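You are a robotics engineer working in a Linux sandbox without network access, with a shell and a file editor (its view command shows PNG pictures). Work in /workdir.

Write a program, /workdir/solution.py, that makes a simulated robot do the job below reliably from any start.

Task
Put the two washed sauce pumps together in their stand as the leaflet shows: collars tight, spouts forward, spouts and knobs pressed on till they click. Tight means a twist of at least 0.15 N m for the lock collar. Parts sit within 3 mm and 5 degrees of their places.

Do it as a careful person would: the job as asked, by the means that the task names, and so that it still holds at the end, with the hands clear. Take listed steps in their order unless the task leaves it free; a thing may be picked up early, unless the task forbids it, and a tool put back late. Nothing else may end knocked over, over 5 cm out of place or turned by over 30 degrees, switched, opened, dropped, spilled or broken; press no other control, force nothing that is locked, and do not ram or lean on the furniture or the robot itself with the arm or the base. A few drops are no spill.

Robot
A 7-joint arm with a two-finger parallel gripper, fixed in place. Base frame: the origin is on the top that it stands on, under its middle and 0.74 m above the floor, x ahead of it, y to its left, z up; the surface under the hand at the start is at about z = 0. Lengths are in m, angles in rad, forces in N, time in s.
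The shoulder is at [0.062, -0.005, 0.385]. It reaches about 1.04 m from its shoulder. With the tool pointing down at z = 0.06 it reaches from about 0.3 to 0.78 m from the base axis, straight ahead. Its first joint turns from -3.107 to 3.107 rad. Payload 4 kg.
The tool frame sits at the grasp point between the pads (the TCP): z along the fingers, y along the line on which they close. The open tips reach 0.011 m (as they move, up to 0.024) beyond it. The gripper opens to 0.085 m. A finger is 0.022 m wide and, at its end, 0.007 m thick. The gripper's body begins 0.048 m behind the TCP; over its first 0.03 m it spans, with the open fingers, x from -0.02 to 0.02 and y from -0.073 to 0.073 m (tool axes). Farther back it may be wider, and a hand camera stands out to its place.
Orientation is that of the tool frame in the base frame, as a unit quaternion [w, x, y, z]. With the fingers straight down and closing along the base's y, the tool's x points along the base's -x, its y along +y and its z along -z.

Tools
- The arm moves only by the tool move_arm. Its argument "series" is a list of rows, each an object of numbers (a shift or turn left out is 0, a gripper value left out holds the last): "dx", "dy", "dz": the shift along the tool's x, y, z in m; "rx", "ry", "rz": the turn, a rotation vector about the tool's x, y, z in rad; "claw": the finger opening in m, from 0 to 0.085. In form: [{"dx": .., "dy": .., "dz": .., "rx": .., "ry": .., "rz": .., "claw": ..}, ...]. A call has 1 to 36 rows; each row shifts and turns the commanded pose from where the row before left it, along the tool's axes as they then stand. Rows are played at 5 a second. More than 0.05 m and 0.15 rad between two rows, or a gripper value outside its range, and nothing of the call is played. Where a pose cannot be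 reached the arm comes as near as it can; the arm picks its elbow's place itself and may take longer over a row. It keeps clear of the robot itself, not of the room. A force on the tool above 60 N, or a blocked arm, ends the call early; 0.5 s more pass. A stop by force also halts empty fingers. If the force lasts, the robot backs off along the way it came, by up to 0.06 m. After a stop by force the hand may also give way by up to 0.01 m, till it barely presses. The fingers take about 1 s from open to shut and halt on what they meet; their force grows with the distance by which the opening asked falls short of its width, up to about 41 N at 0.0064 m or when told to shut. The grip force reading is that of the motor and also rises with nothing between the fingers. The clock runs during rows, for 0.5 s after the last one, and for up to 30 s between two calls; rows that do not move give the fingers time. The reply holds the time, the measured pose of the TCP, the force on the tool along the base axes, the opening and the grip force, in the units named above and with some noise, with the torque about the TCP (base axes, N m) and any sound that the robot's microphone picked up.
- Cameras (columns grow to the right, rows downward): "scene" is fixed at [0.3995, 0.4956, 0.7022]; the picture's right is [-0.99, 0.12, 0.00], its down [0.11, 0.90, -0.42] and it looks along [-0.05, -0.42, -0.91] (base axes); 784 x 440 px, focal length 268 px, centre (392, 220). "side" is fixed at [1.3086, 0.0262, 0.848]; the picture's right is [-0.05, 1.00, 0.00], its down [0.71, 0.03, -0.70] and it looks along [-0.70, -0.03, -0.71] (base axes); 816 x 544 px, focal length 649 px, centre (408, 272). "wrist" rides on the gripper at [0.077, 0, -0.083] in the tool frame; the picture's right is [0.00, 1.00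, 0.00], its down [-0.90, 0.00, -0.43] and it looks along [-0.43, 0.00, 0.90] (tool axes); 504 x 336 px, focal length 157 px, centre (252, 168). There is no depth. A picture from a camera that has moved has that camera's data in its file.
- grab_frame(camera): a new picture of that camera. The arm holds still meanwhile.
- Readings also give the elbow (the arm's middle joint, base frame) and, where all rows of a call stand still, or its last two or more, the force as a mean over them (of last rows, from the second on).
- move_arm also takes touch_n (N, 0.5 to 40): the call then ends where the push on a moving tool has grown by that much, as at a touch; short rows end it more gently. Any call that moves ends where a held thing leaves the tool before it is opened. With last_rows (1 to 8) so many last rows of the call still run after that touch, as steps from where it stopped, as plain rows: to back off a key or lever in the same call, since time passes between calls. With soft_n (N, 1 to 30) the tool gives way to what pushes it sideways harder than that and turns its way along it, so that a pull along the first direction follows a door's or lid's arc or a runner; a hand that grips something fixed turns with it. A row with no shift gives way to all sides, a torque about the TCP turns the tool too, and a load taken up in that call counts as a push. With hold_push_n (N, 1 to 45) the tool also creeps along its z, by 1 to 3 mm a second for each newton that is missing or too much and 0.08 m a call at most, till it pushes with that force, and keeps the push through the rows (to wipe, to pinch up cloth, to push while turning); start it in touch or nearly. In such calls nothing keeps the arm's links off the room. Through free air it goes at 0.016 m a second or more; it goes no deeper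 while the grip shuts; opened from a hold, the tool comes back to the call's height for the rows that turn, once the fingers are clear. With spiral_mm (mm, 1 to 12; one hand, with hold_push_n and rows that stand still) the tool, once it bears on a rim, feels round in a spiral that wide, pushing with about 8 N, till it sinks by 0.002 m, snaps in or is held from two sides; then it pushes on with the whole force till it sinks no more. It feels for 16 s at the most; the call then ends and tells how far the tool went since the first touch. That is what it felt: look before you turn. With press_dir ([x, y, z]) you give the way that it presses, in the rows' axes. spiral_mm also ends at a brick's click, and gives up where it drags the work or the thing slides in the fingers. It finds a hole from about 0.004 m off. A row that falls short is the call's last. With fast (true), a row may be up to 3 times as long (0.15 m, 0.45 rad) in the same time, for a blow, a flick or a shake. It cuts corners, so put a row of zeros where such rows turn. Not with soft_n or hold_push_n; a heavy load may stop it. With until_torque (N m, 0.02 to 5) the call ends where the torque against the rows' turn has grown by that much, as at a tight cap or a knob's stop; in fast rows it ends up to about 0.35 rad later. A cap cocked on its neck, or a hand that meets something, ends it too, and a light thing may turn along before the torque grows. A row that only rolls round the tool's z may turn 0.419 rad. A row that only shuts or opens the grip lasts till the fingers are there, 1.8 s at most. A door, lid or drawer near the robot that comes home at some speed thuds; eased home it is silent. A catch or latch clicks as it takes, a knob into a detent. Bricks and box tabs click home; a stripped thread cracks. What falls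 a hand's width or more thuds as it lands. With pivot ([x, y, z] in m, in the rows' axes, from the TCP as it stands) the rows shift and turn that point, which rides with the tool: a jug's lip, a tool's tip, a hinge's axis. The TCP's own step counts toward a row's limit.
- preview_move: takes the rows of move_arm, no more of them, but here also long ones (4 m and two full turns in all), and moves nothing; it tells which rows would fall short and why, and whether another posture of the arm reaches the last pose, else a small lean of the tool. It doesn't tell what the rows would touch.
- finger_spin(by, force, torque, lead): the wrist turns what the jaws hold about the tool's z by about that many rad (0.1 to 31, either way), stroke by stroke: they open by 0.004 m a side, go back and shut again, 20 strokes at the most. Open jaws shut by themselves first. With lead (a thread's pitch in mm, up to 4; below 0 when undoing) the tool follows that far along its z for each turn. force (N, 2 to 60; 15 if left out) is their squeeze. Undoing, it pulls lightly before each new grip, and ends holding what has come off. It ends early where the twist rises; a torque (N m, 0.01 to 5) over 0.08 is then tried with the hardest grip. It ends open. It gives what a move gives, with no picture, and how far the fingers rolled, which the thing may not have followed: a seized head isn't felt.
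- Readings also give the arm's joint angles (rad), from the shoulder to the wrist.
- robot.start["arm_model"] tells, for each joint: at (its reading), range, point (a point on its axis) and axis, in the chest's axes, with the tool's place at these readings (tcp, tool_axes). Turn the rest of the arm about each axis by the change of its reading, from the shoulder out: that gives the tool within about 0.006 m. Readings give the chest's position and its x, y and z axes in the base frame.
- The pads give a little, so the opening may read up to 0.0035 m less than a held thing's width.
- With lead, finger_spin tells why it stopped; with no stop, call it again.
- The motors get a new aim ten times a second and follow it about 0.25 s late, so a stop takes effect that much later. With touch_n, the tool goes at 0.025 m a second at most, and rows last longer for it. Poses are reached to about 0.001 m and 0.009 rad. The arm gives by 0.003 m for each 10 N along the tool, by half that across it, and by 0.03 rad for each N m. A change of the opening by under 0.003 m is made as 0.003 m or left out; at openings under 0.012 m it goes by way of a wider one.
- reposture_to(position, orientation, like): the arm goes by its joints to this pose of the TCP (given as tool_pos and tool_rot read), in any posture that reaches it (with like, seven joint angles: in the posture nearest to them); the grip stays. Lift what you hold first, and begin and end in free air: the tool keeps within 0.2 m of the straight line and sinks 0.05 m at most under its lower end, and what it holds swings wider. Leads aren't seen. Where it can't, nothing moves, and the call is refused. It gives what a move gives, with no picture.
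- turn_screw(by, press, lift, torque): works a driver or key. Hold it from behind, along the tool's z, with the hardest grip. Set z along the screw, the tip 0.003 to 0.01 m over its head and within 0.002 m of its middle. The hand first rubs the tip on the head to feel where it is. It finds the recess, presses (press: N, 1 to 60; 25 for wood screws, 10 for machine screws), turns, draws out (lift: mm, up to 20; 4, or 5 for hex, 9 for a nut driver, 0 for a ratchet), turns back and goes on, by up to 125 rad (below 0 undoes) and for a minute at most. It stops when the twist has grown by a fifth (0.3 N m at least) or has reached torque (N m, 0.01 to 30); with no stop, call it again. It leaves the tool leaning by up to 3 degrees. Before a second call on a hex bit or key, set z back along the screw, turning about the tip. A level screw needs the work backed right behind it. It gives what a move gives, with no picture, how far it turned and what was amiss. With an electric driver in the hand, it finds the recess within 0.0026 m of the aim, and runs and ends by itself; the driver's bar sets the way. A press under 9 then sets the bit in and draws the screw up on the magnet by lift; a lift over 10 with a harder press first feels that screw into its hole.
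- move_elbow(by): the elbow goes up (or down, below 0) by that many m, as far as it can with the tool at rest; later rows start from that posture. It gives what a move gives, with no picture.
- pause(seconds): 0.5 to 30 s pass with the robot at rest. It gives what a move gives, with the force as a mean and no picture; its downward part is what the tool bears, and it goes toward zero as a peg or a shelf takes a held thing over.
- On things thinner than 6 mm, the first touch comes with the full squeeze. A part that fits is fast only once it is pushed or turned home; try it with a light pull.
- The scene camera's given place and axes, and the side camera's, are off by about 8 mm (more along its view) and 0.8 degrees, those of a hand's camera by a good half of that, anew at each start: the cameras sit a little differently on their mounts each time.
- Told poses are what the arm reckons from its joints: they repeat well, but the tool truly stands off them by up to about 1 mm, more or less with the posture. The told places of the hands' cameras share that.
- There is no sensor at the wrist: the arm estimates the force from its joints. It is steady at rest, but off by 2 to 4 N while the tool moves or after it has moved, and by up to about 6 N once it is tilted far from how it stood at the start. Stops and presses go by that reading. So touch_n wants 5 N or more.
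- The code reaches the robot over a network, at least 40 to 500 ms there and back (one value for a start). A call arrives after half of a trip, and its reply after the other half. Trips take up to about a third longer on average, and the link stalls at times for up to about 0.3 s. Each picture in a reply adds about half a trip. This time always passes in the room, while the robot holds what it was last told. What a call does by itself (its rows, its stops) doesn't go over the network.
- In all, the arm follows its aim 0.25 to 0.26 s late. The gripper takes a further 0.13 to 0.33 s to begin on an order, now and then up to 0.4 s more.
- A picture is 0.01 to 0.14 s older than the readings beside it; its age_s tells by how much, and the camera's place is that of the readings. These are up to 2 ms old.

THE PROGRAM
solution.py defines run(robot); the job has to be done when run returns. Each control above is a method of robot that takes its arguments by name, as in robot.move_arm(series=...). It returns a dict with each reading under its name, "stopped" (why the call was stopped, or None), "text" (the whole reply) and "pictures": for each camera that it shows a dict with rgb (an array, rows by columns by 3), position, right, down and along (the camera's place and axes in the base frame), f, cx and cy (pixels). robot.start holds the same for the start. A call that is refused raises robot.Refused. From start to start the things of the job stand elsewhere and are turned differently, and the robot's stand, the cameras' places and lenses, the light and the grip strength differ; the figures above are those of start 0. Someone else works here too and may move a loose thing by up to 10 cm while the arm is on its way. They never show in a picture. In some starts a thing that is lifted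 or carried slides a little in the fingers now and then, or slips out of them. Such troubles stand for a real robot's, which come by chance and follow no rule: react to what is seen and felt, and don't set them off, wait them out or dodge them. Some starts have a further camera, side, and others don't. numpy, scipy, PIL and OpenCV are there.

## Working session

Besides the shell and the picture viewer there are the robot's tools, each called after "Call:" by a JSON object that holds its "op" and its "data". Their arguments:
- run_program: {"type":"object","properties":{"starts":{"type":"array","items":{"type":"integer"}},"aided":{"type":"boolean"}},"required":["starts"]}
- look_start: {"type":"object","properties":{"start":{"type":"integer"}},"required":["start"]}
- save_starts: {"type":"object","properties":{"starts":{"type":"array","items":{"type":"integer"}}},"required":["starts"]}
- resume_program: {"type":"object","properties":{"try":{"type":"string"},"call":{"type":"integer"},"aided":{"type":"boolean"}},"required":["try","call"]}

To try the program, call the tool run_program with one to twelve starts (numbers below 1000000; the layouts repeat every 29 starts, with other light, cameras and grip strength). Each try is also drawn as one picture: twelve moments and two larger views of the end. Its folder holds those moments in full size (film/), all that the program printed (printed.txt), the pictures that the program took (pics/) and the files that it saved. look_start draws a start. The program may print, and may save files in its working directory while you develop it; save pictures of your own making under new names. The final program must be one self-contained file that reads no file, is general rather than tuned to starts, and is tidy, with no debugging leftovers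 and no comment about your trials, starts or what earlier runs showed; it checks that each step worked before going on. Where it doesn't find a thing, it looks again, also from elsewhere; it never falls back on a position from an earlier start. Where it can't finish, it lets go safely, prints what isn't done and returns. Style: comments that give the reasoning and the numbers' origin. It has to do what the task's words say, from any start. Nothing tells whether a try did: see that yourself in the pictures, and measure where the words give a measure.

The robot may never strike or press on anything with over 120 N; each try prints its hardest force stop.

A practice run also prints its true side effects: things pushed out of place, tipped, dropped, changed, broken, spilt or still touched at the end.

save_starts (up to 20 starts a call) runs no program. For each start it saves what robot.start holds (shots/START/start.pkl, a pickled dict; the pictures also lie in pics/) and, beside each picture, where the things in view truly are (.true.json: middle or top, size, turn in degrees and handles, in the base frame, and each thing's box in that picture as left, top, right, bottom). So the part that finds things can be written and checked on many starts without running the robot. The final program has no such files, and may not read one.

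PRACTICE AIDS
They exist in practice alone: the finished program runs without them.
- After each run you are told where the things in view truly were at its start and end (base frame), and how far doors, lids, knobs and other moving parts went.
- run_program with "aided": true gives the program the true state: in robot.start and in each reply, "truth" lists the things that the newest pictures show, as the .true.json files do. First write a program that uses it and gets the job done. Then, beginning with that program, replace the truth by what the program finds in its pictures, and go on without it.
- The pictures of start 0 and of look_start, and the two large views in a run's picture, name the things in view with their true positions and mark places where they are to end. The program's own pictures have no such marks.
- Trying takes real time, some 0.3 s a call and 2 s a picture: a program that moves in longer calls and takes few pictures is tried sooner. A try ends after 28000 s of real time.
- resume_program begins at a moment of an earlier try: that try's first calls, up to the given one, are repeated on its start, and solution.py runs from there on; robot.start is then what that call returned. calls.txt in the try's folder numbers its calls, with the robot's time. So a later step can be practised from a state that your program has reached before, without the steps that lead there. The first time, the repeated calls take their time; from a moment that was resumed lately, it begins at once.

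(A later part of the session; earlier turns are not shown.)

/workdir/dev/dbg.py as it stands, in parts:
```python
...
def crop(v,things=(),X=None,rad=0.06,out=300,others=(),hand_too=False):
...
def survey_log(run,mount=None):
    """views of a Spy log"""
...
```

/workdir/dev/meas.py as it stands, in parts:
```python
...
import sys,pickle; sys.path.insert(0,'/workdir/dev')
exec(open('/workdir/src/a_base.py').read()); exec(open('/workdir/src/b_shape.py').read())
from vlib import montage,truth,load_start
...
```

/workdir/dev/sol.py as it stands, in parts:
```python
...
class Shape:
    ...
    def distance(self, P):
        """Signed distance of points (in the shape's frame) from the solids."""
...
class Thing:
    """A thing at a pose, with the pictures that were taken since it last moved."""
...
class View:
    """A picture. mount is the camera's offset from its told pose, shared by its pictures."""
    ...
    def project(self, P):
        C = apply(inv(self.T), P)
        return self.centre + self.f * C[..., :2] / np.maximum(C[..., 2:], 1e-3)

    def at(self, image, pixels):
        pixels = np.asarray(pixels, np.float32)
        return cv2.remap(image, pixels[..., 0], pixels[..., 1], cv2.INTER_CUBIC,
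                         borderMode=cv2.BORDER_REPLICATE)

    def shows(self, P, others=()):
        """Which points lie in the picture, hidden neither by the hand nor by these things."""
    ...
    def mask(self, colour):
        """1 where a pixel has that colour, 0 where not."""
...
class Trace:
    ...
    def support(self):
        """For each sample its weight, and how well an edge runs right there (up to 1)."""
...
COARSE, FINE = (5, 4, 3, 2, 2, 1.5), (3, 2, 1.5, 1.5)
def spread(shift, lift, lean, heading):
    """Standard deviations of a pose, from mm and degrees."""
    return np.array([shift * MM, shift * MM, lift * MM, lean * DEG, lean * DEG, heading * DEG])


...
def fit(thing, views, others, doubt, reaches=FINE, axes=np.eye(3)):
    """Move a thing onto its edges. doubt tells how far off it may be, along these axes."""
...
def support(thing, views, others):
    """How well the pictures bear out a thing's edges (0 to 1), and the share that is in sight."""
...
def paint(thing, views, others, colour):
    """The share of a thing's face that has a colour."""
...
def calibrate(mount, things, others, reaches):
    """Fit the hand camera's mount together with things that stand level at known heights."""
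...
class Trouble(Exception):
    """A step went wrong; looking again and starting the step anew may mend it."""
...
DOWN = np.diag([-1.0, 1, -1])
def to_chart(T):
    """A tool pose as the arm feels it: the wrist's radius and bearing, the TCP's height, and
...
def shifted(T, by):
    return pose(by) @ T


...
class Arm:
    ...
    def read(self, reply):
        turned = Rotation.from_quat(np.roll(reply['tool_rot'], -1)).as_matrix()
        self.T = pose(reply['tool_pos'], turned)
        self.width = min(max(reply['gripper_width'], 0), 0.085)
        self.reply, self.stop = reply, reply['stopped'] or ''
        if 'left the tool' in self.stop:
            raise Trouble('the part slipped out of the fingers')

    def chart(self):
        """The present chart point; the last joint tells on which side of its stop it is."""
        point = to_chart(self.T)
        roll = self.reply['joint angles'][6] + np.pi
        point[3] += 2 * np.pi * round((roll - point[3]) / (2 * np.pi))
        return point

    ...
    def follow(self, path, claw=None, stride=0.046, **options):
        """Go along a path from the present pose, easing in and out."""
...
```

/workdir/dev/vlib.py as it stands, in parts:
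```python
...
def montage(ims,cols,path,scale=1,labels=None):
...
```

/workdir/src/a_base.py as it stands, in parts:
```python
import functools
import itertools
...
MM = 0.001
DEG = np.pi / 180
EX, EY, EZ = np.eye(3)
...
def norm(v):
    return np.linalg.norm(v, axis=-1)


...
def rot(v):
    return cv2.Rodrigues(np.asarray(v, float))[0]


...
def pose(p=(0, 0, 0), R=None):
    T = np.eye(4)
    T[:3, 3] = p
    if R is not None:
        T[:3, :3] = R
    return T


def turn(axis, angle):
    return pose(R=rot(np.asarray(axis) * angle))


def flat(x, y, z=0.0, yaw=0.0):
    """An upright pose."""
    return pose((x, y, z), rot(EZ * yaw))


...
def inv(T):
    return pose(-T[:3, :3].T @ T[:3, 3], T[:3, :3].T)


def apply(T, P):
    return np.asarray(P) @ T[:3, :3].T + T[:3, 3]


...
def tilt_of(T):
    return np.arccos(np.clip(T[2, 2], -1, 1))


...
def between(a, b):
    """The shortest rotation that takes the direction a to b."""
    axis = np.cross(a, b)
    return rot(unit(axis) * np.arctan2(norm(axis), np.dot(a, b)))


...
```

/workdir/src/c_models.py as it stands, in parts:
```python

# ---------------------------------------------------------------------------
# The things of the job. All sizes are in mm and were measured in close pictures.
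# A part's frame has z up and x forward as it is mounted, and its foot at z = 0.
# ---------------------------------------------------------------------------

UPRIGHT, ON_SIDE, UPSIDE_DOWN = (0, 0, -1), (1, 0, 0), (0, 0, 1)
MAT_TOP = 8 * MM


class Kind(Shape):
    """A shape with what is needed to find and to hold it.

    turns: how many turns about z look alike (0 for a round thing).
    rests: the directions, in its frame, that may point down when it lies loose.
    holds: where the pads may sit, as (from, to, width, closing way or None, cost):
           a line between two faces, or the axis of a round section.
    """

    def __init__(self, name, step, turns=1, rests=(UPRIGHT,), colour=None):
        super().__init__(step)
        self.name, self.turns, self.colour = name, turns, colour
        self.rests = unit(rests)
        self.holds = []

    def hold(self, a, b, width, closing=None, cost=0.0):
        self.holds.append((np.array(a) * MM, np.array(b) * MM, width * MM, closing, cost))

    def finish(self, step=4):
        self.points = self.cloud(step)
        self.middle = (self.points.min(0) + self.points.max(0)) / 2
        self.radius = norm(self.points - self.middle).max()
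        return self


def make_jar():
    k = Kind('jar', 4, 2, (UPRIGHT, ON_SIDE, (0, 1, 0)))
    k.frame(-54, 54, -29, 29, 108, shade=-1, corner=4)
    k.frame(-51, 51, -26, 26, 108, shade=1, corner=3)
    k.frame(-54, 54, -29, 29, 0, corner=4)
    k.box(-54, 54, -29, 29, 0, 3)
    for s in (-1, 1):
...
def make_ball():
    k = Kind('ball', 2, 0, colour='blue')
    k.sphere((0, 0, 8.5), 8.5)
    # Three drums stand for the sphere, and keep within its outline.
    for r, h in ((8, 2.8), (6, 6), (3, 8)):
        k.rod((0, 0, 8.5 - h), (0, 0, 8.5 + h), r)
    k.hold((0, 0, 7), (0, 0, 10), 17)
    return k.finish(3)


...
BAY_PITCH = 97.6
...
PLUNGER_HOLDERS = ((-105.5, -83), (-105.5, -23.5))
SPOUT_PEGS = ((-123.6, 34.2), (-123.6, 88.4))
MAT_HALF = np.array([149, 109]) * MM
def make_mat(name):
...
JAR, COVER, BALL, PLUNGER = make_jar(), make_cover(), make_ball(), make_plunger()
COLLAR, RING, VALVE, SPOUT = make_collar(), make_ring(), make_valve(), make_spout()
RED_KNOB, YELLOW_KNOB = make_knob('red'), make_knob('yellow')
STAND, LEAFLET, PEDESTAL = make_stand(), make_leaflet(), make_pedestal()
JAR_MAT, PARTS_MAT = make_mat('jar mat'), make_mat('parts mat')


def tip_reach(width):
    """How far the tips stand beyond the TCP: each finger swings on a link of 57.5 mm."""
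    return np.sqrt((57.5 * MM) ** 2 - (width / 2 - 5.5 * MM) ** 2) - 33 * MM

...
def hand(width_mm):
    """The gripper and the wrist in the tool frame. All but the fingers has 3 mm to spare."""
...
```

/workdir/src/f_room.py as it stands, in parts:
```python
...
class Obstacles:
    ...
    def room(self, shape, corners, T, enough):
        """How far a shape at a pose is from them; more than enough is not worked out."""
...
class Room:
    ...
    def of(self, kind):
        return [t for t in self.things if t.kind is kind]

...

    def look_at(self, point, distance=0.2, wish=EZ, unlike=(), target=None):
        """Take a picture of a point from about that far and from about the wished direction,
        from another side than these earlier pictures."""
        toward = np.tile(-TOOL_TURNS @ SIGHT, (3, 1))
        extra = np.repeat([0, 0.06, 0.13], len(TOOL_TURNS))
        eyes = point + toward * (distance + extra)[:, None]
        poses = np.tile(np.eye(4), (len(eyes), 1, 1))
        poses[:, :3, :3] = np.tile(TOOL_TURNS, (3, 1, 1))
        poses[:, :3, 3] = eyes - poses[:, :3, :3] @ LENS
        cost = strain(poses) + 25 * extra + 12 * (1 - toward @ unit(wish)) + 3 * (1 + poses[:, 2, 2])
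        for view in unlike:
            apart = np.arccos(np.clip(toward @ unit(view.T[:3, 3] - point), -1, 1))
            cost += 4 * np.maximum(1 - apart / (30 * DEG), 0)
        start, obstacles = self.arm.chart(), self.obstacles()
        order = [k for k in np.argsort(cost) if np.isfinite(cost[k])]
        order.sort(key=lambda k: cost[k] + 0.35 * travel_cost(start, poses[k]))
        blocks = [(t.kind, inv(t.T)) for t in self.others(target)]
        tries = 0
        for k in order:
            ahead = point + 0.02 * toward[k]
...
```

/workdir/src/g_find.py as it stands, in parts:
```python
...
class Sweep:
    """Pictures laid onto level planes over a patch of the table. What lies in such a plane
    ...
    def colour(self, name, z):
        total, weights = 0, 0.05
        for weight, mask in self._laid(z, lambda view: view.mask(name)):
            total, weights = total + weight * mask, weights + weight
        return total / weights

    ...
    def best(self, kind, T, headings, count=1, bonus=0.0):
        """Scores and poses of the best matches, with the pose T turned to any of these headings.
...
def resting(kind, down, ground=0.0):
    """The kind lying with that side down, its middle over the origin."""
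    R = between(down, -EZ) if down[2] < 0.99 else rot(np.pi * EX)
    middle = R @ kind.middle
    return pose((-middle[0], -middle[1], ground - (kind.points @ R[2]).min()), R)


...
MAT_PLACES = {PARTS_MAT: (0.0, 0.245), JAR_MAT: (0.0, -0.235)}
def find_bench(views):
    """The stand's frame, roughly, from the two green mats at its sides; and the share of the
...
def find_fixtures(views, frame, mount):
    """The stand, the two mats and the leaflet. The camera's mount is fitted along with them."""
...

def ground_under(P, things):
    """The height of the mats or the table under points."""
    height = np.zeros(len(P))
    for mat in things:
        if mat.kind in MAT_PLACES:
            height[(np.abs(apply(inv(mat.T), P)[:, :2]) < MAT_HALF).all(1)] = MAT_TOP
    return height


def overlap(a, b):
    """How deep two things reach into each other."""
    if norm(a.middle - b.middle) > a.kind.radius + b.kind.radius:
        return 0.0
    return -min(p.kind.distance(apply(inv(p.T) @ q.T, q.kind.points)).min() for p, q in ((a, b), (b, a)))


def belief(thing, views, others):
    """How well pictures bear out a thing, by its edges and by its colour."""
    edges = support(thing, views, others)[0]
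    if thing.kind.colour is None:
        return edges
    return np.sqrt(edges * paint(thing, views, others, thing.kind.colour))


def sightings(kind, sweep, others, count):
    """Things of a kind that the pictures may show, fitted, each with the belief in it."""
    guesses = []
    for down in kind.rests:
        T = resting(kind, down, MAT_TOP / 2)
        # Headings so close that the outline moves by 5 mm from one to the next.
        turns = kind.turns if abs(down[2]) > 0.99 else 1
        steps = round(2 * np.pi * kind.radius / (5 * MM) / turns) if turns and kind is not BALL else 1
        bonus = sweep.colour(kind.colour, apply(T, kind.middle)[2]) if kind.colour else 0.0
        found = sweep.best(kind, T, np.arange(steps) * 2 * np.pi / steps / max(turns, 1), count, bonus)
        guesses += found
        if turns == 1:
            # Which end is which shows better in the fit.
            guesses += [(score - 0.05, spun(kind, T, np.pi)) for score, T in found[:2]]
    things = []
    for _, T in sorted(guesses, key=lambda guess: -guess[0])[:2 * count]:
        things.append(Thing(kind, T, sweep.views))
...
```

```bash
cd /workdir
cat dev/xlib.py | head -70; for r in 011 015 016; do echo == $r; grep -v '^ *$' runs/${r}_start4/printed.txt | cut -c1-210 | tail -32; done
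```

```text
import numpy as np, time, pickle, os
from scipy.spatial.transform import Rotation as Rot
d=np.radians
def q2R(q): return Rot.from_quat([q[1],q[2],q[3],q[0]]).as_matrix()
def R2q(R):
    q=Rot.from_matrix(R).as_quat(); return [float(q[3]),float(q[0]),float(q[1]),float(q[2])]
def rot(v): return Rot.from_rotvec(v).as_matrix()
def rvec(R): return Rot.from_matrix(R).as_rotvec()
def Rz(a): return rot([0,0,a])
def Ry(a): return rot([0,a,0])
def Rx(a): return rot([a,0,0])
DOWN=np.diag([-1.,1,-1])
CAMP=np.array([0.077,0,-0.083]); _a=np.arcsin(0.4287)
CAMR=np.array([[0,1,0],[-np.cos(_a),0,-np.sin(_a)],[-np.sin(_a),0,np.cos(_a)]]).T
def toolR(yaw,pitch=0): return Rz(yaw)@DOWN@Ry(-pitch)
def look(target,dist,yaw,pitch=0,below=0.0):
    R=toolR(yaw,pitch); dd=R@CAMR@np.array([0,np.sin(below),np.cos(below)])
    return np.array(target)-dist*dd-R@CAMP,R
def chart(p,R):
    w=p-0.3095*R[:,2]; az=np.arctan2(w[1],w[0]-0.06)
    Q=Rz(-az)@R; ax=np.cross([0,0,-1],Q[:,2]); n=np.linalg.norm(ax)
    t=ax*(np.arctan2(n,-Q[2,2])/n if n>1e-9 else 0)
    Y=rot(-t)@Q@DOWN.T
    return np.array([np.hypot(w[0]-0.06,w[1]),az,p[2],np.arctan2(Y[1,0],Y[0,0])%(2*np.pi),t[0],t[1]])
def unchart(c):
    R=Rz(c[1])@rot([c[4],c[5],0])@Rz(c[3])@DOWN
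    p=np.array([0.06+c[0]*np.cos(c[1]),c[0]*np.sin(c[1]),0])+0.3095*R[:,2]; p[2]=c[2]
    return p,R
class X:
    def __init__(s,robot):
        s.r=robot; s.shots=[]; s.log=[]; s.upd(robot.start)
    def upd(s,r):
        s.last=r; s.p=np.array(r['tool_pos']); s.R=q2R(r['tool_rot']); s.log.append({k:v for k,v in r.items() if k!='pictures'}); return r
    def path(s,P,claw=None,**kw):
        while P:
            rows=[]; p,R=s.p,s.R
            for p2,R2 in P[:36]:
                row=dict(zip(('dx','dy','dz','rx','ry','rz'),map(float,np.r_[R.T@(p2-p),rvec(R.T@R2)])))
                if claw is not None: row['claw']=claw
                rows.append(row); p,R=p2,R2
            s.upd(s.r.move_arm(series=rows,**kw)); P=P[36:]
            if s.last['stopped']: break
        return s.last
    def go(s,p,R=None,claw=None,step=0.04,ang=0.13,**kw):
        p=np.array(p,float); R=s.R if R is None else R
        rv=rvec(s.R.T@R); n=max(1,int(np.ceil(max(np.linalg.norm(p-s.p)/step,np.linalg.norm(rv)/ang))))
        return s.path([(s.p+(p-s.p)*k/n,s.R@rot(rv*k/n)) for k in range(1,n+1)],claw,**kw)
    def swing(s,p,R,claw=None,**kw):
        a,b=chart(s.p,s.R),chart(np.array(p,float),R)
        q7=s.last['joint angles'][6]
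        a[3]+=2*np.pi*np.round((q7+np.pi-a[3])/(2*np.pi))
        n=1
        while True:
            P=[unchart(a+(b-a)*k/n) for k in range(n+1)]
            m=max(max(np.linalg.norm(P[k+1][0]-P[k][0])/0.045,np.linalg.norm(rvec(P[k][1].T@P[k+1][1]))/0.135) for k in range(n))
            if m<=1 and (n>3 or np.abs(b-a).max()<0.5): break
            n=max(n+1,int(n*m))
        return s.path(P[1:],claw,**kw)
    def grip(s,w): return s.upd(s.r.move_arm(series=[dict(claw=w)]))
    def snap(s,cam='wrist',tag=''):
        r=s.r.grab_frame(camera=cam); r['state']=s.log[-1]; r['tag']=tag; s.shots.append(r); return r
    def save(s): pickle.dump(s.shots,open('shots.pkl','wb')); pickle.dump(s.log,open('log.pkl','wb'))
    def show(s,tag=''):
        r=s.last; print(tag,r['t'],r['tool_pos'],'F',r['force'],'T',r['torque'],'w',r['gripper_width'],r['gripper_force'],r['stopped'],{k:v for k,v in r.items() if k not in ('stopped','text','t','tool_pos','tool_rot','force','torque','gripper_width','gripper_force','joint angles','elbow','chest position','chest axes','truth','pictures',"joints allow a turn about the tool's z of",'arm_model')})
== 011
collar grip 145.6 [0.385, 0.181, 0.0377] F [-1.6, 1.5, 1.1] T [-0.31, -0.04, 0.23] w 0.0429  {}
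collar over 156.3 [0.5371, -0.0852, 0.235] F [-0.7, 1.2, 2.8] T [-0.21, 0.04, -0.07] w 0.0429  {}
   truth lock collar [0.536, -0.085, 0.216] 6.0 0 [0.206, 0.225]
collar down 163.7 [0.5373, -0.0856, 0.1555] F [-1.4, 1.0, 3.7] T [-0.09, -0.02, 0.16] w 0.0429 stopped in row 19: the force on the tool changed by as much as was ask {}
   truth lock collar [0.536, -0.085, 0.136] 7.0 0 [0.127, 0.145]
spin 226.3 [0.5337, -0.0848, 0.1533] F [-1.1, 0.1, 1.4] T [0.0, -0.07, -0.07] w 0.0635 the twist at the wrist rose to the torque asked for {'fingers rolled': 11.938, 'strokes': 6}
['elbow: [0.349, 0.0239, 0.6901]', 'chest position: [-0.0, -0.0002, 0.3849]', 'chest axes: [[1.0, 0.0, 0.0], [0.0, 1.0, 0.0], [0.0, 0.0, 1.0]]', 'fingers rolled: 11.938', 'strokes: 6', 'stopped: the twist at th
   truth lock collar [0.534, -0.085, 0.132] 9.0 0 [0.123, 0.141]
   truth pump cover [0.547, -0.073, 0.081] 136.0 0 [0.026, 0.136]
spin 241.4 [0.5345, -0.0847, 0.1537] F [-1.4, 2.4, 1.8] T [-0.59, -0.07, 0.03] w 0.0629 the twist at the wrist rose to the torque asked for {'fingers rolled': 0.035, 'strokes': 2}
['elbow: [0.351, 0.034, 0.6869]', 'chest position: [-0.0, -0.0002, 0.3849]', 'chest axes: [[1.0, 0.0, 0.0], [0.0, 1.0, 0.0], [0.0, 0.0, 1.0]]', 'fingers rolled: 0.035', 'strokes: 2', 'stopped: the twist at the 
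   truth lock collar [0.534, -0.085, 0.132] 7.0 0 [0.123, 0.141]
   truth pump cover [0.547, -0.072, 0.081] 135.0 0 [0.026, 0.136]
spin 256.2 [0.5345, -0.0844, 0.1536] F [-1.4, 0.4, 1.6] T [0.05, 0.0, 0.06] w 0.0623 the twist at the wrist rose to the torque asked for {'fingers rolled': 0.035, 'strokes': 2}
['elbow: [0.3531, 0.0402, 0.6838]', 'chest position: [-0.0, -0.0002, 0.3849]', 'chest axes: [[1.0, 0.0, 0.0], [0.0, 1.0, 0.0], [0.0, 0.0, 1.0]]', 'fingers rolled: 0.035', 'strokes: 2', 'stopped: the twist at th
   truth lock collar [0.533, -0.085, 0.132] 6.0 0 [0.123, 0.141]
   truth pump cover [0.546, -0.073, 0.081] 134.0 0 [0.026, 0.136]
== 015
valve grip 269.5 [0.5639, 0.0673, 0.0346] F [-3.3, -0.6, 9.9] T [-0.87, -0.23, -0.01] w 0.0133  {}
valve over 280.2 [0.5685, -0.0504, 0.186] F [-1.7, 1.1, -0.3] T [-0.31, -0.07, -0.01] w 0.0133  {}
   truth outlet valve [0.57, -0.049, 0.162] 49.0 1 [0.151, 0.174]
valve down 285.3 [0.5653, -0.0525, 0.1644] F [-1.8, -0.4, 3.0] T [-0.22, -0.02, 0.19] w 0.0133 stopped in row 7: the force on the tool changed by as much as was aske {}
   truth outlet valve [0.567, -0.051, 0.141] 49.0 1 [0.13, 0.152]
valve open 288.5 [0.5656, -0.0524, 0.1643] F [-1.2, -0.5, 1.9] T [-0.2, -0.03, 0.19] w 0.0296  {}
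   truth outlet valve [0.574, -0.049, 0.135] 55.0 39 [0.121, 0.15]
spout grip 314.6 [0.2327, 0.0806, 0.2166] F [-0.9, 0.9, 2.4] T [-0.21, -0.04, 0.3] w 0.0  {}
spout over 324.3 [0.5677, -0.0506, 0.1854] F [-2.1, -0.3, -0.1] T [0.02, -0.1, 0.09] w 0.0  {}
   truth sauce spout [0.249, 0.098, 0.04] 135.0 0 [0.008, 0.072]
Traceback (most recent call last):
  File "solution.py", line 19, in run
    x.go([p[0],p[1],0.13],R,step=0.005,touch_n=7); x.show('spout down'); x.T('sauce spout',N); x.snap('wrist','spout down')
    ~~~~^^^^^^^^^^^^^^^^^^^^^^^^^^^^^^^^^^^^^^^^^
  File "/workdir/dev/xlib.py", line 47, in go
    return s.path([(s.p+(p-s.p)*k/n,s.R@rot(rv*k/n)) for k in range(1,n+1)],claw,**kw)
           ~~~~~~^^^^^^^^^^^^^^^^^^^^^^^^^^^^^^^^^^^^^^^^^^^^^^^^^^^^^^^^^^^^^^^^^^^^^
  File "/workdir/dev/xlib.py", line 41, in path
    s.upd(s.r.move_arm(series=rows,**kw)); P=P[36:]
          ~~~~~~~~~~~~^^^^^^^^^^^^^^^^^^
Refused: row 1 steps farther than a row can; nothing moved
== 016
mean force: [-1.64, 0.55, 9.34]
torque: [0.26, -0.42, 0.2]
gripper_width: 0.0133
gripper_force: 44.9
joint angles: [0.194, 0.784, 0.483, 1.655, -0.475, 0.801, -1.855]
elbow: [0.355, 0.0521, 0.681]
joints allow a turn about the tool's z of: [1.571, -6.109]
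the tool went since the first touch: [-0.005, 0.0005, -0.0014]
chest position: [-0.0001, -0.0002, 0.3849]
chest axes: [[1.0, 0.0, 0.0002], [0.0, 1.0, 0.0], [-0.0002, 0.0, 1.0]]
   truth outlet valve [0.567, -0.05, 0.131] 49.0 1 [0.12, 0.142]
valve open 307.6 [0.5645, -0.0519, 0.1547] F [-1.4, -1.5, 1.9] T [0.22, -0.27, 0.17] w 0.0296  {}
   truth outlet valve [0.567, -0.051, 0.131] 49.0 0 [0.12, 0.142]
over 318.2 [0.24, 0.0881, 0.2668] F [-0.8, 0.1, 0.7] T [-0.05, -0.06, 0.0] w 0.0397  {}
[0.417, 0.243, -0.18, 2.187, 0.126, 1.07, 0.11]
at 323.0 [0.2405, 0.09, 0.0658] F [-3.3, -0.4, 0.7] T [0.05, -0.22, 0.18] w 0.0397  {}
[0.546, 0.822, -0.031, 2.335, 0.295, 0.337, -0.084]
grip 325.9 [0.2409, 0.0903, 0.0658] F [-3.6, -0.2, 0.2] T [0.02, -0.27, 0.12] w 0.0107  {}
lift 328.6 [0.2409, 0.0895, 0.1064] F [-2.5, -0.6, -2.3] T [-0.2, -0.12, -0.13] w 0.0107  {}
   truth sauce spout [0.248, 0.097, 0.26] 134.0 1 [0.228, 0.293]
   truth sauce spout [0.585, -0.036, 0.185] 135.0 1 [0.152, 0.217]
spout down 343.2 [0.5785, -0.0424, 0.1785] F [-3.5, 1.2, 1.4] T [-0.31, -0.31, 0.07] w 0.0107 stopped in row 9: the force on the tool changed by as much as was aske {}
   truth sauce spout [0.586, -0.035, 0.153] 135.0 0 [0.121, 0.185]
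spout press 346.3 [0.5785, -0.0425, 0.1784] F [-3.4, 1.6, 7.5] T [-0.22, -0.22, 0.02] w 0.0107  {}
spout press 347.9 [0.5789, -0.0421, 0.1781] F [-3.4, -0.2, 13.8] T [-0.28, -0.21, -0.01] w 0.0107  {}
spout press 349.4 [0.5789, -0.0423, 0.1781] F [-2.4, 0.9, 20.9] T [-0.34, 0.09, -0.03] w 0.0107  {}
   truth sauce spout [0.587, -0.035, 0.152] 135.0 1 [0.12, 0.185]
spout press 351.8 [0.5785, -0.0421, 0.177] F [-1.1, 0.3, 22.7] T [-0.19, 0.28, 0.03] w 0.0107  {'heard': 'snap'}
   truth sauce spout [0.586, -0.034, 0.152] 135.0 0 [0.12, 0.184]
spout open 354.7 [0.5783, -0.0421, 0.1771] F [-1.4, 0.2, -0.5] T [-0.05, -0.02, 0.16] w 0.04  {}
   truth sauce spout [0.586, -0.034, 0.152] 135.0 0 [0.12, 0.184]
   truth outlet valve [0.358, 0.338, 0.007] 45.0 90 [-0.003, 0.017]
```

```bash
cd /workdir && sed -n '/spout down/,$p' runs/016_start4/solution.py; for r in 013 014 012; do grep -E "knob" runs/${r}_start4/printed.txt | cut -c1-170 | head -16; done; grep -n -A12 "knob down" runs/012_start4/solution.py | cut -c1-200 | head -30; grep -E "jar|cover|plunger" runs/00[789]_start4/printed.txt runs/010_start4/printed.txt | cut -c6-190 | head -40
```

```text
    x.go([p[0],p[1],0.16],R,step=0.005,touch_n=7); x.show('spout down'); x.T('sauce spout',N); x.snap('wrist','spout down')
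    for k in range(10):
        x.go([p[0],p[1],x.p[2]-0.004],R,step=0.002); x.show('spout press'); 
        if k%3==2: x.T('sauce spout',N)
        if x.last['force'][2]>45 or x.last['stopped'] or x.last.get('heard'): break
    x.T('sauce spout',N)
    x.rel('spout',0.04);x.T('sauce spout',N); x.T('outlet valve',N)
    x.save()
knob grip 351.9 [0.2952, 0.1801, 0.0432] F [-1.2, 1.0, 2.8] T [-0.24, -0.21, 0.01] w 0.036  {}
knob over 363.1 [0.5335, -0.0855, 0.2346] F [-2.1, 2.4, 2.0] T [-0.48, -0.05, 0.03] w 0.036  {}
   truth ketchup knob [0.534, -0.085, 0.213] -41.0 0 [0.2, 0.226]
knob down 367.8 [0.5333, -0.0855, 0.2183] F [-1.1, 1.7, 2.8] T [-0.33, -0.11, 0.13] w 0.036 stopped in row 5: the force on the tool changed by as much as was aske {}
   truth ketchup knob [0.533, -0.085, 0.196] -41.0 0 [0.183, 0.209]
knob press 371.7 [0.5334, -0.0856, 0.2182] F [-1.8, 0.9, 9.5] T [-0.24, -0.15, 0.08] w 0.036  {}
knob press 373.3 [0.5341, -0.0859, 0.218] F [-1.9, 0.5, 13.1] T [-0.11, -0.14, 0.03] w 0.036  {}
knob press 374.9 [0.5342, -0.0859, 0.2179] F [-1.7, 0.4, 20.9] T [0.03, -0.04, 0.01] w 0.036  {}
   truth ketchup knob [0.534, -0.085, 0.196] -41.0 0 [0.183, 0.209]
knob press 377.9 [0.5339, -0.0859, 0.2178] F [-1.5, 0.3, 28.2] T [-0.1, -0.15, 0.04] w 0.036  {}
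knob press 379.5 [0.5339, -0.0859, 0.2173] F [-2.5, 0.5, 32.3] T [-0.16, -0.21, 0.01] w 0.036  {'heard': 'snap'}
knob press 381.1 [0.534, -0.0858, 0.2172] F [-3.1, 0.0, 39.3] T [-0.13, -0.12, 0.0] w 0.036  {}
   truth ketchup knob [0.534, -0.085, 0.195] -41.0 0 [0.182, 0.208]
knob press 384.2 [0.5335, -0.0857, 0.2137] F [0.2, -0.4, 41.1] T [-0.21, 0.09, 0.06] w 0.0357  {}
   truth ketchup knob [0.534, -0.085, 0.195] -40.0 0 [0.182, 0.208]
knob up 387.5 [0.5337, -0.0856, 0.2135] F [-0.5, -0.8, 37.5] T [-0.27, -0.26, -0.02] w 0.0357  {}
12:    x.go([p[0],p[1],0.18],R,step=0.005,touch_n=6); x.show('knob down'); x.T('ketchup knob',B); x.T('pump plunger',B); x.snap('wrist','knob down')
13-    for k in range(12):
14-        x.go([p[0],p[1],x.p[2]-0.004],R,step=0.002); x.show('knob press'); 
15-        if k%3==2: x.T('ketchup knob',B); x.T('pump plunger',B)
16-        if x.last['force'][2]>40 or x.last['stopped']: break
17-    x.T('ketchup knob',B); x.T('pump plunger',B); x.snap('wrist','knob pressed')
18-    x.go([p[0],p[1],0.215],R,step=0.005); x.show('knob up');x.T('ketchup knob',B); x.T('pump plunger',B)
19-    x.rel('knob',0.06);x.T('ketchup knob',B); x.T('pump plunger',B)
20-    x.save()
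007_start4/printed.txt:jar grip 15.6 [0.7265, -0.153, 0.1102] F [-2.4, 0.3, 4.4] T [-0.08, -0.19, 0.03] w 0.0583 43.3 None {'mean force': [-1.89, 0.57, 3.47]}
007_start4/printed.txt:jar up 19.3 [0.7264, -0.1523, 0.2995] F [-2.6, 1.7, 0.4] T [-0.45, -0.05, 0.16] w 0.0583 43.4 None {}
007_start4/printed.txt:jar over 26.9 [0.5456, -0.0744, 0.1649] F [-0.5, -0.3, -0.3] T [0.13, 0.0, 0.12] w 0.0583 43.4 None {}
007_start4/printed.txt:jar down 31.2 [0.5465, -0.0737, 0.1105] F [-1.6, 1.8, 2.5] T [-0.17, -0.08, 0.28] w 0.058 43.2 stopped in row 13: the force on the tool changed by as much as was 
007_start4/printed.txt:jar open 33.7 [0.5465, -0.0736, 0.1105] F [-1.1, 2.2, 2.3] T [-0.27, -0.14, 0.26] w 0.0751 0.1 None {'mean force': [-1.14, 1.93, 2.28]}
007_start4/printed.txt:   truth sauce jar [0.547, -0.073, 0.062] 135.0 0 [0.008, 0.116]
007_start4/printed.txt:cover grip 47.0 [0.5624, -0.2235, 0.1288] F [-0.6, -0.5, 1.4] T [0.04, 0.17, 0.17] w 0.0328 44.7 None {'mean force': [-0.34, -0.43, 1.64]}
007_start4/printed.txt:cover up 51.0 [0.5632, -0.2226, 0.3004] F [-1.7, 0.7, 0.7] T [-0.09, -0.05, 0.03] w 0.0 5.2 stopped in row 4: the held thing left the tool; the commanded pose is 
007_start4/printed.txt:cover over 55.7 [0.5345, -0.0854, 0.2449] F [-0.5, 0.5, 2.1] T [-0.26, -0.05, 0.08] w 0.0 35.1 None {}
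007_start4/printed.txt:cover down 62.4 [0.5345, -0.0852, 0.1205] F [-1.4, 1.5, 1.4] T [-0.42, -0.25, 0.13] w 0.0 34.6 None {}
007_start4/printed.txt:cover open 69.1 [0.5348, -0.0851, 0.1214] F [-1.7, 1.0, 5.0] T [-0.25, -0.05, -0.03] w 0.0499 0.0 None {'mean force': [-1.73, 1.13, 4.09]}
007_start4/printed.txt:   truth pump cover [0.613, -0.225, 0.046] -33.0 92 [0.007, 0.085]
007_start4/printed.txt:plunger grip 112.5 [0.3266, 0.0122, 0.1355] F [-1.1, 0.6, 2.0] T [-0.21, -0.14, 0.04] w 0.0119 44.7 None {'mean force': [-1.15, 0.64, 1.99]}
007_start4/printed.txt:plunger up 116.1 [0.3284, 0.0119, 0.2993] F [-1.2, 0.6, 0.1] T [-0.06, -0.01, -0.02] w 0.0119 44.4 None {}
007_start4/printed.txt:plunger over 122.2 [0.6014, -0.2369, 0.2697] F [-1.2, 0.9, 0.4] T [-0.19, 0.09, 0.08] w 0.0119 44.7 None {}
007_start4/printed.txt:plunger down 127.8 [0.6026, -0.2367, 0.1875] F [-2.4, 0.9, 2.5] T [-0.11, -0.13, 0.21] w 0.0119 44.9 stopped in row 19: the force on the tool changed by as much a
007_start4/printed.txt:plunger open 131.1 [0.6021, -0.2375, 0.1864] F [-0.4, -0.9, 2.4] T [0.18, 0.03, 0.21] w 0.0296 0.1 None {'mean force': [0.0, 0.08, 1.95]}
007_start4/printed.txt:   truth pump plunger [0.591, -0.168, 0.064] 23.0 97 [0.039, 0.089]
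007_start4/printed.txt:   truth pump cover [0.613, -0.225, 0.046] -33.0 92 [0.007, 0.085]
008_start4/printed.txt:   truth pump cover [0.576, -0.212, 0.088] 130.0 0 [0.033, 0.143]
008_start4/printed.txt:   truth pump cover [0.576, -0.212, 0.113] 130.0 0 [0.058, 0.168]
008_start4/printed.txt:   truth pump cover [0.577, -0.212, 0.138] 130.0 0 [0.082, 0.193]
008_start4/printed.txt:   truth pump cover [0.576, -0.212, 0.163] 130.0 0 [0.107, 0.218]
008_start4/printed.txt:   truth pump cover [0.576, -0.212, 0.188] 130.0 0 [0.133, 0.243]
008_start4/printed.txt:   truth pump cover [0.578, -0.213, 0.063] 124.0 0 [0.008, 0.118]
008_start4/printed.txt:   truth pump cover [0.578, -0.213, 0.063] 124.0 0 [0.008, 0.118]
008_start4/printed.txt:   truth pump cover [0.578, -0.213, 0.063] 124.0 0 [0.008, 0.118]
008_start4/printed.txt:   truth pump cover [0.578, -0.213, 0.063] 124.0 0 [0.008, 0.118]
009_start4/printed.txt:cover grip 76.0 [0.5638, -0.2224, 0.1293] F [-0.9, 2.0, 2.6] T [-0.24, -0.09, 0.18] w 0.0328  {}
009_start4/printed.txt:cover over 83.6 [0.5346, -0.0854, 0.2494] F [-2.0, 0.6, 0.3] T [-0.25, -0.14, -0.03] w 0.0328  {}
009_start4/printed.txt:cover down 89.7 [0.5341, -0.0861, 0.1548] F [-1.8, 1.1, -1.5] T [-0.15, -0.16, 0.11] w 0.0328 stopped in row 22: the force on the tool changed by as much as was a
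009_start4/printed.txt:cover open 92.0 [0.5343, -0.0862, 0.1552] F [-1.9, 1.2, 0.6] T [-0.16, -0.19, 0.09] w 0.0499  {}
009_start4/printed.txt:   truth pump cover [0.544, -0.069, 0.087] 139.0 6 [0.026, 0.147]
009_start4/printed.txt:plunger grip 132.3 [0.3267, 0.012, 0.1348] F [0.6, -0.2, 2.4] T [0.03, 0.05, 0.17] w 0.0119  {}
009_start4/printed.txt:plunger over 140.7 [0.5323, -0.0802, 0.2745] F [-0.5, 0.3, 0.8] T [-0.07, 0.01, 0.14] w 0.0119  {}
009_start4/printed.txt:plunger down 143.2 [0.5328, -0.081, 0.2684] F [-0.7, 0.4, 2.7] T [-0.17, 0.0, 0.19] w 0.0119 stopped in row 4: the force on the tool changed by as much as was ask
009_start4/printed.txt:plunger open 145.5 [0.5327, -0.0807, 0.2683] F [-0.7, 0.9, 2.2] T [-0.13, -0.01, 0.19] w 0.0296  {'heard': 'thud'}
009_start4/printed.txt:   truth pump plunger [0.593, -0.112, 0.013] 136.0 90 [-0.003, 0.028]
009_start4/printed.txt:   truth pump cover [0.544, -0.068, 0.087] 138.0 6 [0.026, 0.147]
010_start4/printed.txt:   truth pump cover [0.544, -0.072, 0.183] 142.0 1 [0.128, 0.239]
```

```bash
cd /workdir && python3 - <<'E'
s=open('src/g_find.py').read()
a=s.index('def ground_under')
s=s[:a]+'''def ground_under(P, things):
    """The height of the mats or the table under points."""
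    height = np.zeros(len(P))
    for mat in things:
        if mat.kind in MAT_PLACES:
            height[(np.abs(apply(inv(mat.T), P)[:, :2]) < MAT_HALF).all(1)] = MAT_TOP
    return height


def overlap(a, b):
    """How deep two things reach into each other."""
    if norm(a.middle - b.middle) > a.kind.radius + b.kind.radius:
        return 0.0
    return -min(p.kind.distance(apply(inv(p.T) @ q.T, q.kind.points)).min()
                for p, q in ((a, b), (b, a)))


def belief(thing, views, others):
    """How well pictures bear out a thing, by its edges and by its colour. A thing that is
    there gets 0.45 to 0.85; a chance fit on other things seldom gets over 0.4."""
    edges = support(thing, views, others)[0]
    if thing.kind.colour is None:
        return edges
    return np.sqrt(edges * max(paint(thing, views, others, thing.kind.colour), 0))


BELIEVED = 0.42


def turned(kind, T, R):
    """A pose after a rotation, in the base's axes, about the kind's middle."""
    middle = apply(T, kind.middle)
    return pose(middle, R) @ pose(-middle) @ T


def square_up(thing):
    """Give a round thing the spin in which its y axis is level."""
    if thing.kind is BALL:
        thing.T = pose(thing.middle - BALL.middle)
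    elif thing.kind.turns == 0:
        thing.T = thing.T @ turn(EZ, np.arctan2(-thing.T[2, 1], -thing.T[2, 0]))


def refine(thing, views, others):
    """Fit a loose thing. A small one shows its height and lean only roughly; on level ground
    they are known from the way it rests."""
    kind = thing.kind
    fit(thing, views, others, spread(6, 4, 8, 10), COARSE)
    square_up(thing)
    P = apply(thing.T, kind.points)
    ground = ground_under(P, others)
    down = thing.T[:3, :3] @ max(kind.rests, key=lambda rest: -thing.T[2, :3] @ rest)
    if (kind.radius < 25 * MM and np.ptp(ground) == 0 and abs(P[:, 2].min() - ground[0]) < 5 * MM
            and down[2] < -np.cos(15 * DEG)):
        thing.T = turned(kind, thing.T, between(down, -EZ))
        thing.T[2, 3] += ground[0] - apply(thing.T, kind.points)[:, 2].min()
        fit(thing, views, others, spread(2, 0.2, 0.2, 10))
        square_up(thing)


def sightings(kind, sweep, others, bonus, ground):
    """Things of a kind that the pictures may show, fitted, the most believed first."""
    guesses = []
    for down in kind.rests:
        T = resting(kind, down, ground)
        # Headings so close that the outline moves by 5 mm from one to the next.
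        turns = kind.turns if abs(down[2]) > 0.99 else 1
        headings = np.arange(0, 2 * np.pi / turns, 5 * MM / kind.radius) if turns else [0]
        coloured = sweep.colour(kind.colour, apply(T, kind.middle)[2]) if kind.colour else 0
        found = sweep.best(kind, T, headings, 5, bonus + coloured)
        guesses += found
        if turns == 1:
            # Which end is which shows better in the fit.
            guesses += [(score - 0.05, turned(kind, T, rot(np.pi * EZ))) for score, T in found[:3]]
    poses = [T for score, T in sorted(guesses, key=lambda guess: -guess[0])[:14] if score > 0.1]
    # Thin, shiny parts that stand in their seats on the mat show little in a level plane.
    for mat in others:
        if mat.kind is PARTS_MAT and kind in SEATS and ground < 0.05:
            for (x, y), yaw in itertools.product(SEATS[kind], range(0, 360 * kind.turns or 1, 30)):
                poses.append(mat.T @ flat(x * MM, y * MM, MAT_TOP, yaw * DEG))
    things = [Thing(kind, T, sweep.views) for T in poses]
    for thing in things:
        refine(thing, sweep.views, others)
    rated = [(belief(thing, sweep.views, others), thing) for thing in things]
    return sorted(rated, key=lambda sighting: -sighting[0])


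def find_parts(sweep, known, wanted, ground=MAT_TOP / 2):
    """Up to the wanted number of each kind, lying at about that height beside the known things."""
    found = []
    # What lies on a blue mat belongs to another job.
    size = round(0.05 / sweep.cell)
    foreign = cv2.blur(sweep.colour('blue', MAT_TOP), (size, size)) > 0.25
    for kind, count in wanted.items():
        others = known + found
        taken = np.uint8(foreign & (kind.colour is not None))
        for other in others:
            P = apply(inv(sweep.frame) @ other.T, other.kind.points)
            if other.kind not in (LEAFLET, PEDESTAL):
                P = P[np.abs(P[:, 2] - ground - 20 * MM) < 12 * MM]
            if len(P) and other.kind not in MAT_PLACES:
                hull = cv2.convexHull(np.int32((P[:, :2] - sweep.low) / sweep.cell))
                cv2.fillConvexPoly(taken, hull, 1)
        for rating, thing in sightings(kind, sweep, others, -5.0 * taken, ground):
            solid = [t for t in known + found if t.kind not in MAT_PLACES]
            if (count and rating > BELIEVED and all(overlap(thing, t) < 4 * MM for t in solid)
                    and abs(apply(thing.T, kind.points)[:, 2].min() - ground) < 12 * MM):
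                found.append(thing)
                count -= 1
    return found
'''
open('src/g_find.py','w').write(s)

s=open('src/c_models.py').read()
s=s.replace("JAR_MAT, PARTS_MAT = make_mat('jar mat'), make_mat('parts mat')\n","""JAR_MAT, PARTS_MAT = make_mat('jar mat'), make_mat('parts mat')
SEATS = {PLUNGER: PLUNGER_HOLDERS, SPOUT: SPOUT_PEGS}
# The parts of the set, those first that are the hardest to mistake.
KIT = {RED_KNOB: 1, YELLOW_KNOB: 1, BALL: 2, VALVE: 2, COVER: 2, JAR: 2, COLLAR: 2, PLUNGER: 2,
       RING: 2, SPOUT: 2}
""")
s=s.replace("k = Kind('ball', 2, 0, colour='blue')","k = Kind('ball', 2, 0, colour='blue')")
open('src/c_models.py','w').write(s)

s=open('src/f_room.py').read()
s=s.replace("""    def look_at(self, point, distance=0.2, wish=EZ, unlike=(), target=None):
        \"\"\"Take a picture of a point from about that far and from about the wished direction,
        from another side than these earlier pictures.\"\"\"""","""    def look_at(self, point, distance=0.2, wish=EZ, unlike=(), target=None, side=np.zeros(3)):
        \"\"\"Take a picture of a point from about that far and from about the wished direction,
        from another one than these earlier pictures, with the camera on that side of the hand.\"\"\"""")
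s=s.replace("""        for view in unlike:
""","""        cost -= 6 * poses[:, :3, 0] @ side
        for view in unlike:
""")
open('src/f_room.py','w').write(s)

open('src/h_survey.py','w').write('''

# ---------------------------------------------------------------------------
# The survey: one look over the whole bench.
# ---------------------------------------------------------------------------

# The patch of the table that the job takes up, in the stand's frame.
BENCH = (-0.33, -0.56), (0.27, 0.58)


def locate_bench(room):
    """The stand's frame, roughly: from the first pictures, or else by looking round."""
    arm = room.arm
    views = [View(picture, np.zeros(6), *((arm.T, arm.width) if name == 'wrist' else ()))
             for name, picture in arm.robot.start['pictures'].items()]
    arm.follow([shifted(arm.T, EZ * max(0.34 - arm.T[2, 3], 0.01))], 0.085)
    for bearing in (0, 45, -45, 90, -90, None):
        frame, share = find_bench(views)
        if share > 0.3:
            return frame
        if bearing is not None:
            views.append(room.look_at(rot(bearing * DEG * EZ) @ EX * 0.5, 0.45))
    raise Trouble('the two green mats were not found')


def look_over(room, frame, distance):
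    """Two rows of pictures, a fifth of a metre apart, so that each spot shows in several."""
    ys = np.linspace(-0.42, 0.42, 5) * (-1 if apply(inv(frame), room.arm.T[:3, 3])[1] > 0 else 1)
    stops = [(0.08, y, EX) for y in ys] + [(-0.13, y, EY * np.sign(y + 0.01)) for y in ys[::-1]]
    views = []
    for x, y, lean in stops:
        with contextlib.suppress(Trouble):
            views.append(room.look_at(apply(frame, (x, y, 0)), distance, frame[:3, :3] @ (EZ + 0.35 * lean)))
    return views


def missing_parts(room):
    return {kind: count - len(room.of(kind)) for kind, count in KIT.items() if len(room.of(kind)) < count}


def search_bench(room, frame, views):
    """Add the parts that are still missing, where these pictures show them."""
    sweep = Sweep(views, frame, *BENCH, 3 * MM)
    room.things += find_parts(sweep, room.others(), missing_parts(room))


def read_labels(stand, views):
    """Turn the stand's frame to face the way that its labels do; gives the y of the bay with the
    red label. The labels are 80 by 20 mm, halfway up the bays' front walls."""
    def share(colour, x, y):
        P = apply(stand.T, [(x * 63.5 * MM, (y * BAY_PITCH / 2 + along) * MM, z * MM)
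                            for along in range(-24, 25, 4) for z in range(18, 35, 4)])
        shown = [(view, P[view.shows(P, [stand])]) for view in views]
        return max([view.at(view.mask(colour), view.project(Q)[None]).mean() for view, Q in shown
                    if len(Q) > 20], default=0)

    readings = {(x, y): share('red', x, y) + max(share('yellow', x, -y), share('orange', x, -y))
                for x in (1, -1) for y in (1, -1)}
    x, y = max(readings, key=readings.get)
    if readings[x, y] < 0.25:
        return None
    stand.T = stand.T @ turn(EZ, np.pi * (x < 0))
    return x * y * BAY_PITCH / 2 * MM


def survey(room):
    """Find everything; gives the stand and the y of its ketchup bay."""
    frame = locate_bench(room)
    views = look_over(room, frame, 0.39)
    fixtures = find_fixtures(views, frame, room.arm.mount)
    if min(support(thing, views, fixtures)[0] for thing in fixtures) < 0.33:
        views += look_over(room, fixtures[0].T, 0.45)
        fixtures = find_fixtures(views, frame, room.arm.mount)
    stand = fixtures[0]
    room.things += fixtures
    search_bench(room, stand.T, views)
    # A part that wasn't found may be in the way; a jar or a plunger is up to 0.15 m high.
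    room.floor = 0.15 * bool(missing_parts(room))
    # Near pictures with the hand turned all round lay bare how the camera is mounted.
    start = room.arm.chart()
    rolls = np.array([60, 140, 220, 300])[::1 if start[3] < np.pi else -1] * DEG
    bearing = to_chart(pose(stand.middle, DOWN))[1]
    near = []
    for roll in rolls:
        side = rot((bearing + roll) * EZ) @ -EX
        near.append(room.look_at(stand.middle, 0.19, EZ + 0.4 * side, target=stand, side=side))
    near.append(room.look_at(stand.middle, 0.22, stand.T[:3, :3] @ (EZ + EX), target=stand))
    level = fixtures[:3] + [t for t in room.things if t.kind in (COLLAR, RING) and tilt_of(t.T) < DEG]
    for thing in level:
        thing.views = views + near
    calibrate(room.arm.mount, level, room.things, COARSE + (1.5, 1.5))
    ketchup = read_labels(stand, near)
    if ketchup is None:
        near.append(room.look_at(stand.middle, 0.22, stand.T[:3, :3] @ (EZ - EX), target=stand))
        ketchup = read_labels(stand, near + views)
    if ketchup is None:
        raise Trouble("the stand's labels could not be read")
    if missing_parts(room):
        search_bench(room, stand.T, look_over(room, stand.T, 0.28))
    room.floor = 0.0
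    return stand, ketchup
''')
s=open('src/a_base.py').read()
s=s.replace("import functools","import contextlib\nimport functools")
open('src/a_base.py','w').write(s)
E
python3 build.py && cd dev && cat > t4.py <<'E'
from dbg import *
import time,sys
np.set_printoptions(suppress=True,linewidth=200)
NAMES={'sauce jar':JAR,'pump cover':COVER,'valve ball':BALL,'pump plunger':PLUNGER,'lock collar':COLLAR,'portion ring':RING,'outlet valve':VALVE,'sauce spout':SPOUT,'ketchup knob':RED_KNOB,'mustard knob':YELLOW_KNOB}
for st in map(int,sys.argv[1:]):
    mount=np.zeros(6)
    s,V,tr=survey_log(sorted(glob.glob('/workdir/runs/01[789]_start%d'%st))[-1].split('/')[-1],mount); V=V[:10]
    TR={(t['name'],tuple(t['centre'])):t for T in tr for t in T}
    t0=time.time()
    frame,share=find_bench(V)
    fx=find_fixtures(V,frame,mount)+[Thing(PEDESTAL,np.eye(4))]
    P=find_parts(Sweep(V,fx[0].T,*BENCH,0.003),fx,KIT)
    o=''
    for name,kind in NAMES.items():
        o+=' '+kind.name[:5]
        for t in P:
            if t.kind is kind:
                d=[norm(t.middle-np.array(k[1]))*1000 for k in TR if k[0]==name]
                o+=' %d'%(100*belief(t,V,fx+P))+('[%.0f]'%min(d) if d and min(d)<15 else '(%d,%d)'%tuple(apply(inv(fx[0].T),t.middle)[:2]*100))
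    print(st,len(P),'%.0fs'%(time.time()-t0),read_labels(fx[0],V),o)
E
python3 t4.py 0 2 6 9 12 23
```

```text
0 17 19s -0.048799999999999996  jar 64[4] 62[5] cover 55[2] 53[3] ball 58[3] 49[3] plung 55[4] 54[4] colla 75[3] 75[3] ring 52(-11,28) 45(-14,-33) valve 73[3] 63[3] spout 51(-1,50) red k 75[3] yello 80(0,18)
2 17 18s -0.048799999999999996  jar 62[5] 60[4] cover 62[3] 60[3] ball 78[2] 74[3] plung 54[4] 53[4] colla 78[2] 76[2] ring 62(20,57) 57(-14,42) valve 79[2] 74[3] spout 48[3] red k 79[2] yello 83(0,18)
6 18 19s -0.048799999999999996  jar 60[3] 66[2] cover 59[1] 53[1] ball 78[2] 74[2] plung 54[2] 54[4] colla 0[3] 0[3] ring 0[1] 0[0] valve 68[2] 63[1] spout 54[3] 51(10,43) red k 75[2] yello 81(-2,18)
9 18 20s -0.048799999999999996  jar 61[2] 61[1] cover 59[3] 55[3] ball 70[2] 52[2] plung 52[4] 49[3] colla 76[2] 75[1] ring 0(18,-23) 0(18,-23) valve 72[1] 71[2] spout 52(-9,33) 49[3] red k 77[1] yello 83(-3,19)
12 17 21s -0.048799999999999996  jar 65[4] 63[4] cover 56[4] 43[4] ball 65[2] 60[3] plung 49[5] 49[6] colla 74[5] 74[5] ring 0(-14,23) 0(-14,23) valve 66[3] 63[2] spout 53(-9,33) red k 72[2] yello 81(3,18)
23 18 20s -0.048799999999999996  jar 62[4] 62[3] cover 57[2] 48[1] ball 67[4] 59[4] plung 52[5] 53[5] colla 74[3] 73[3] ring 0(20,-9) 0(20,-9) valve 68[4] 67[4] spout 52[4] 49(-2,47) red k 73[3] yello 78(0,17)
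```

```bash
cd /workdir/dev && cat > t5.py <<'E'
from dbg import *
ims=[];lab=[]
for st in (0,2,6,9,12,23):
    mount=np.zeros(6)
    s,V,tr=survey_log('017_start%d'%st,mount)
    TR={(t['name'],tuple(t['centre'])):t for T in tr for t in T}
    frame,share=find_bench(V); fx=find_fixtures(V,frame,mount)
    for k,t in TR.items():
        if k[0]=='portion ring':
            X=np.array(k[1]); vs=sorted([v for v in V if v.shows(X[None],fx[3:]).all()],key=lambda v:norm(v.T[:3,3]-X))[:3]
            th=Thing(RING,pose(X-RING.middle,np.eye(3))); refine(th,V,fx)
            print(st,np.round(apply(inv(fx[0].T),X),2),t['tilt'],round(tilt_of(th.T)/DEG),np.round(support(th,V,fx),2),round(paint(th,V,fx,'white'),2))
            for v in vs: ims.append(crop(v,(),X,0.04,110)); lab.append(st)
            v=vs[0]; im=v.image; v.image=np.dstack([v.mask('white')*255]*3); ims.append(crop(v,(),X,0.04,110)); lab.append(''); v.image=im
montage(ims,12,'/tmp/a.png',1,lab)
E
python3 t5.py
```

```text
0 [0.14 0.04 0.01] 0 0 [0.65 1.  ] 0.44
0 [-0.11 -0.03  0.01] 0 0 [0.54 1.  ] 0.47
2 [-0.12  0.02  0.01] 0 0 [0.63 1.  ] 0.55
2 [-0.08  0.29  0.02] 0 0 [0.69 1.  ] 0.74
6 [-0.07  0.35  0.01] 34 31 [0.61 0.99] 0.52
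6 [-0.11  0.06  0.01] 0 0 [0.55 1.  ] 0.57
9 [0.17 0.15 0.01] 28 23 [0.6  0.98] 0.42
9 [0.17 0.22 0.01] 31 28 [0.61 0.99] 0.51
12 [0.13 0.04 0.01] 0 0 [0.61 1.  ] 0.48
12 [0.08 0.43 0.01] 0 0 [0.54 1.  ] 0.39
23 [-0.12 -0.02  0.01] 0 0 [0.59 1.  ] 0.46
23 [-0.12  0.1   0.01] 0 0 [0.55 1.  ] 0.53
```

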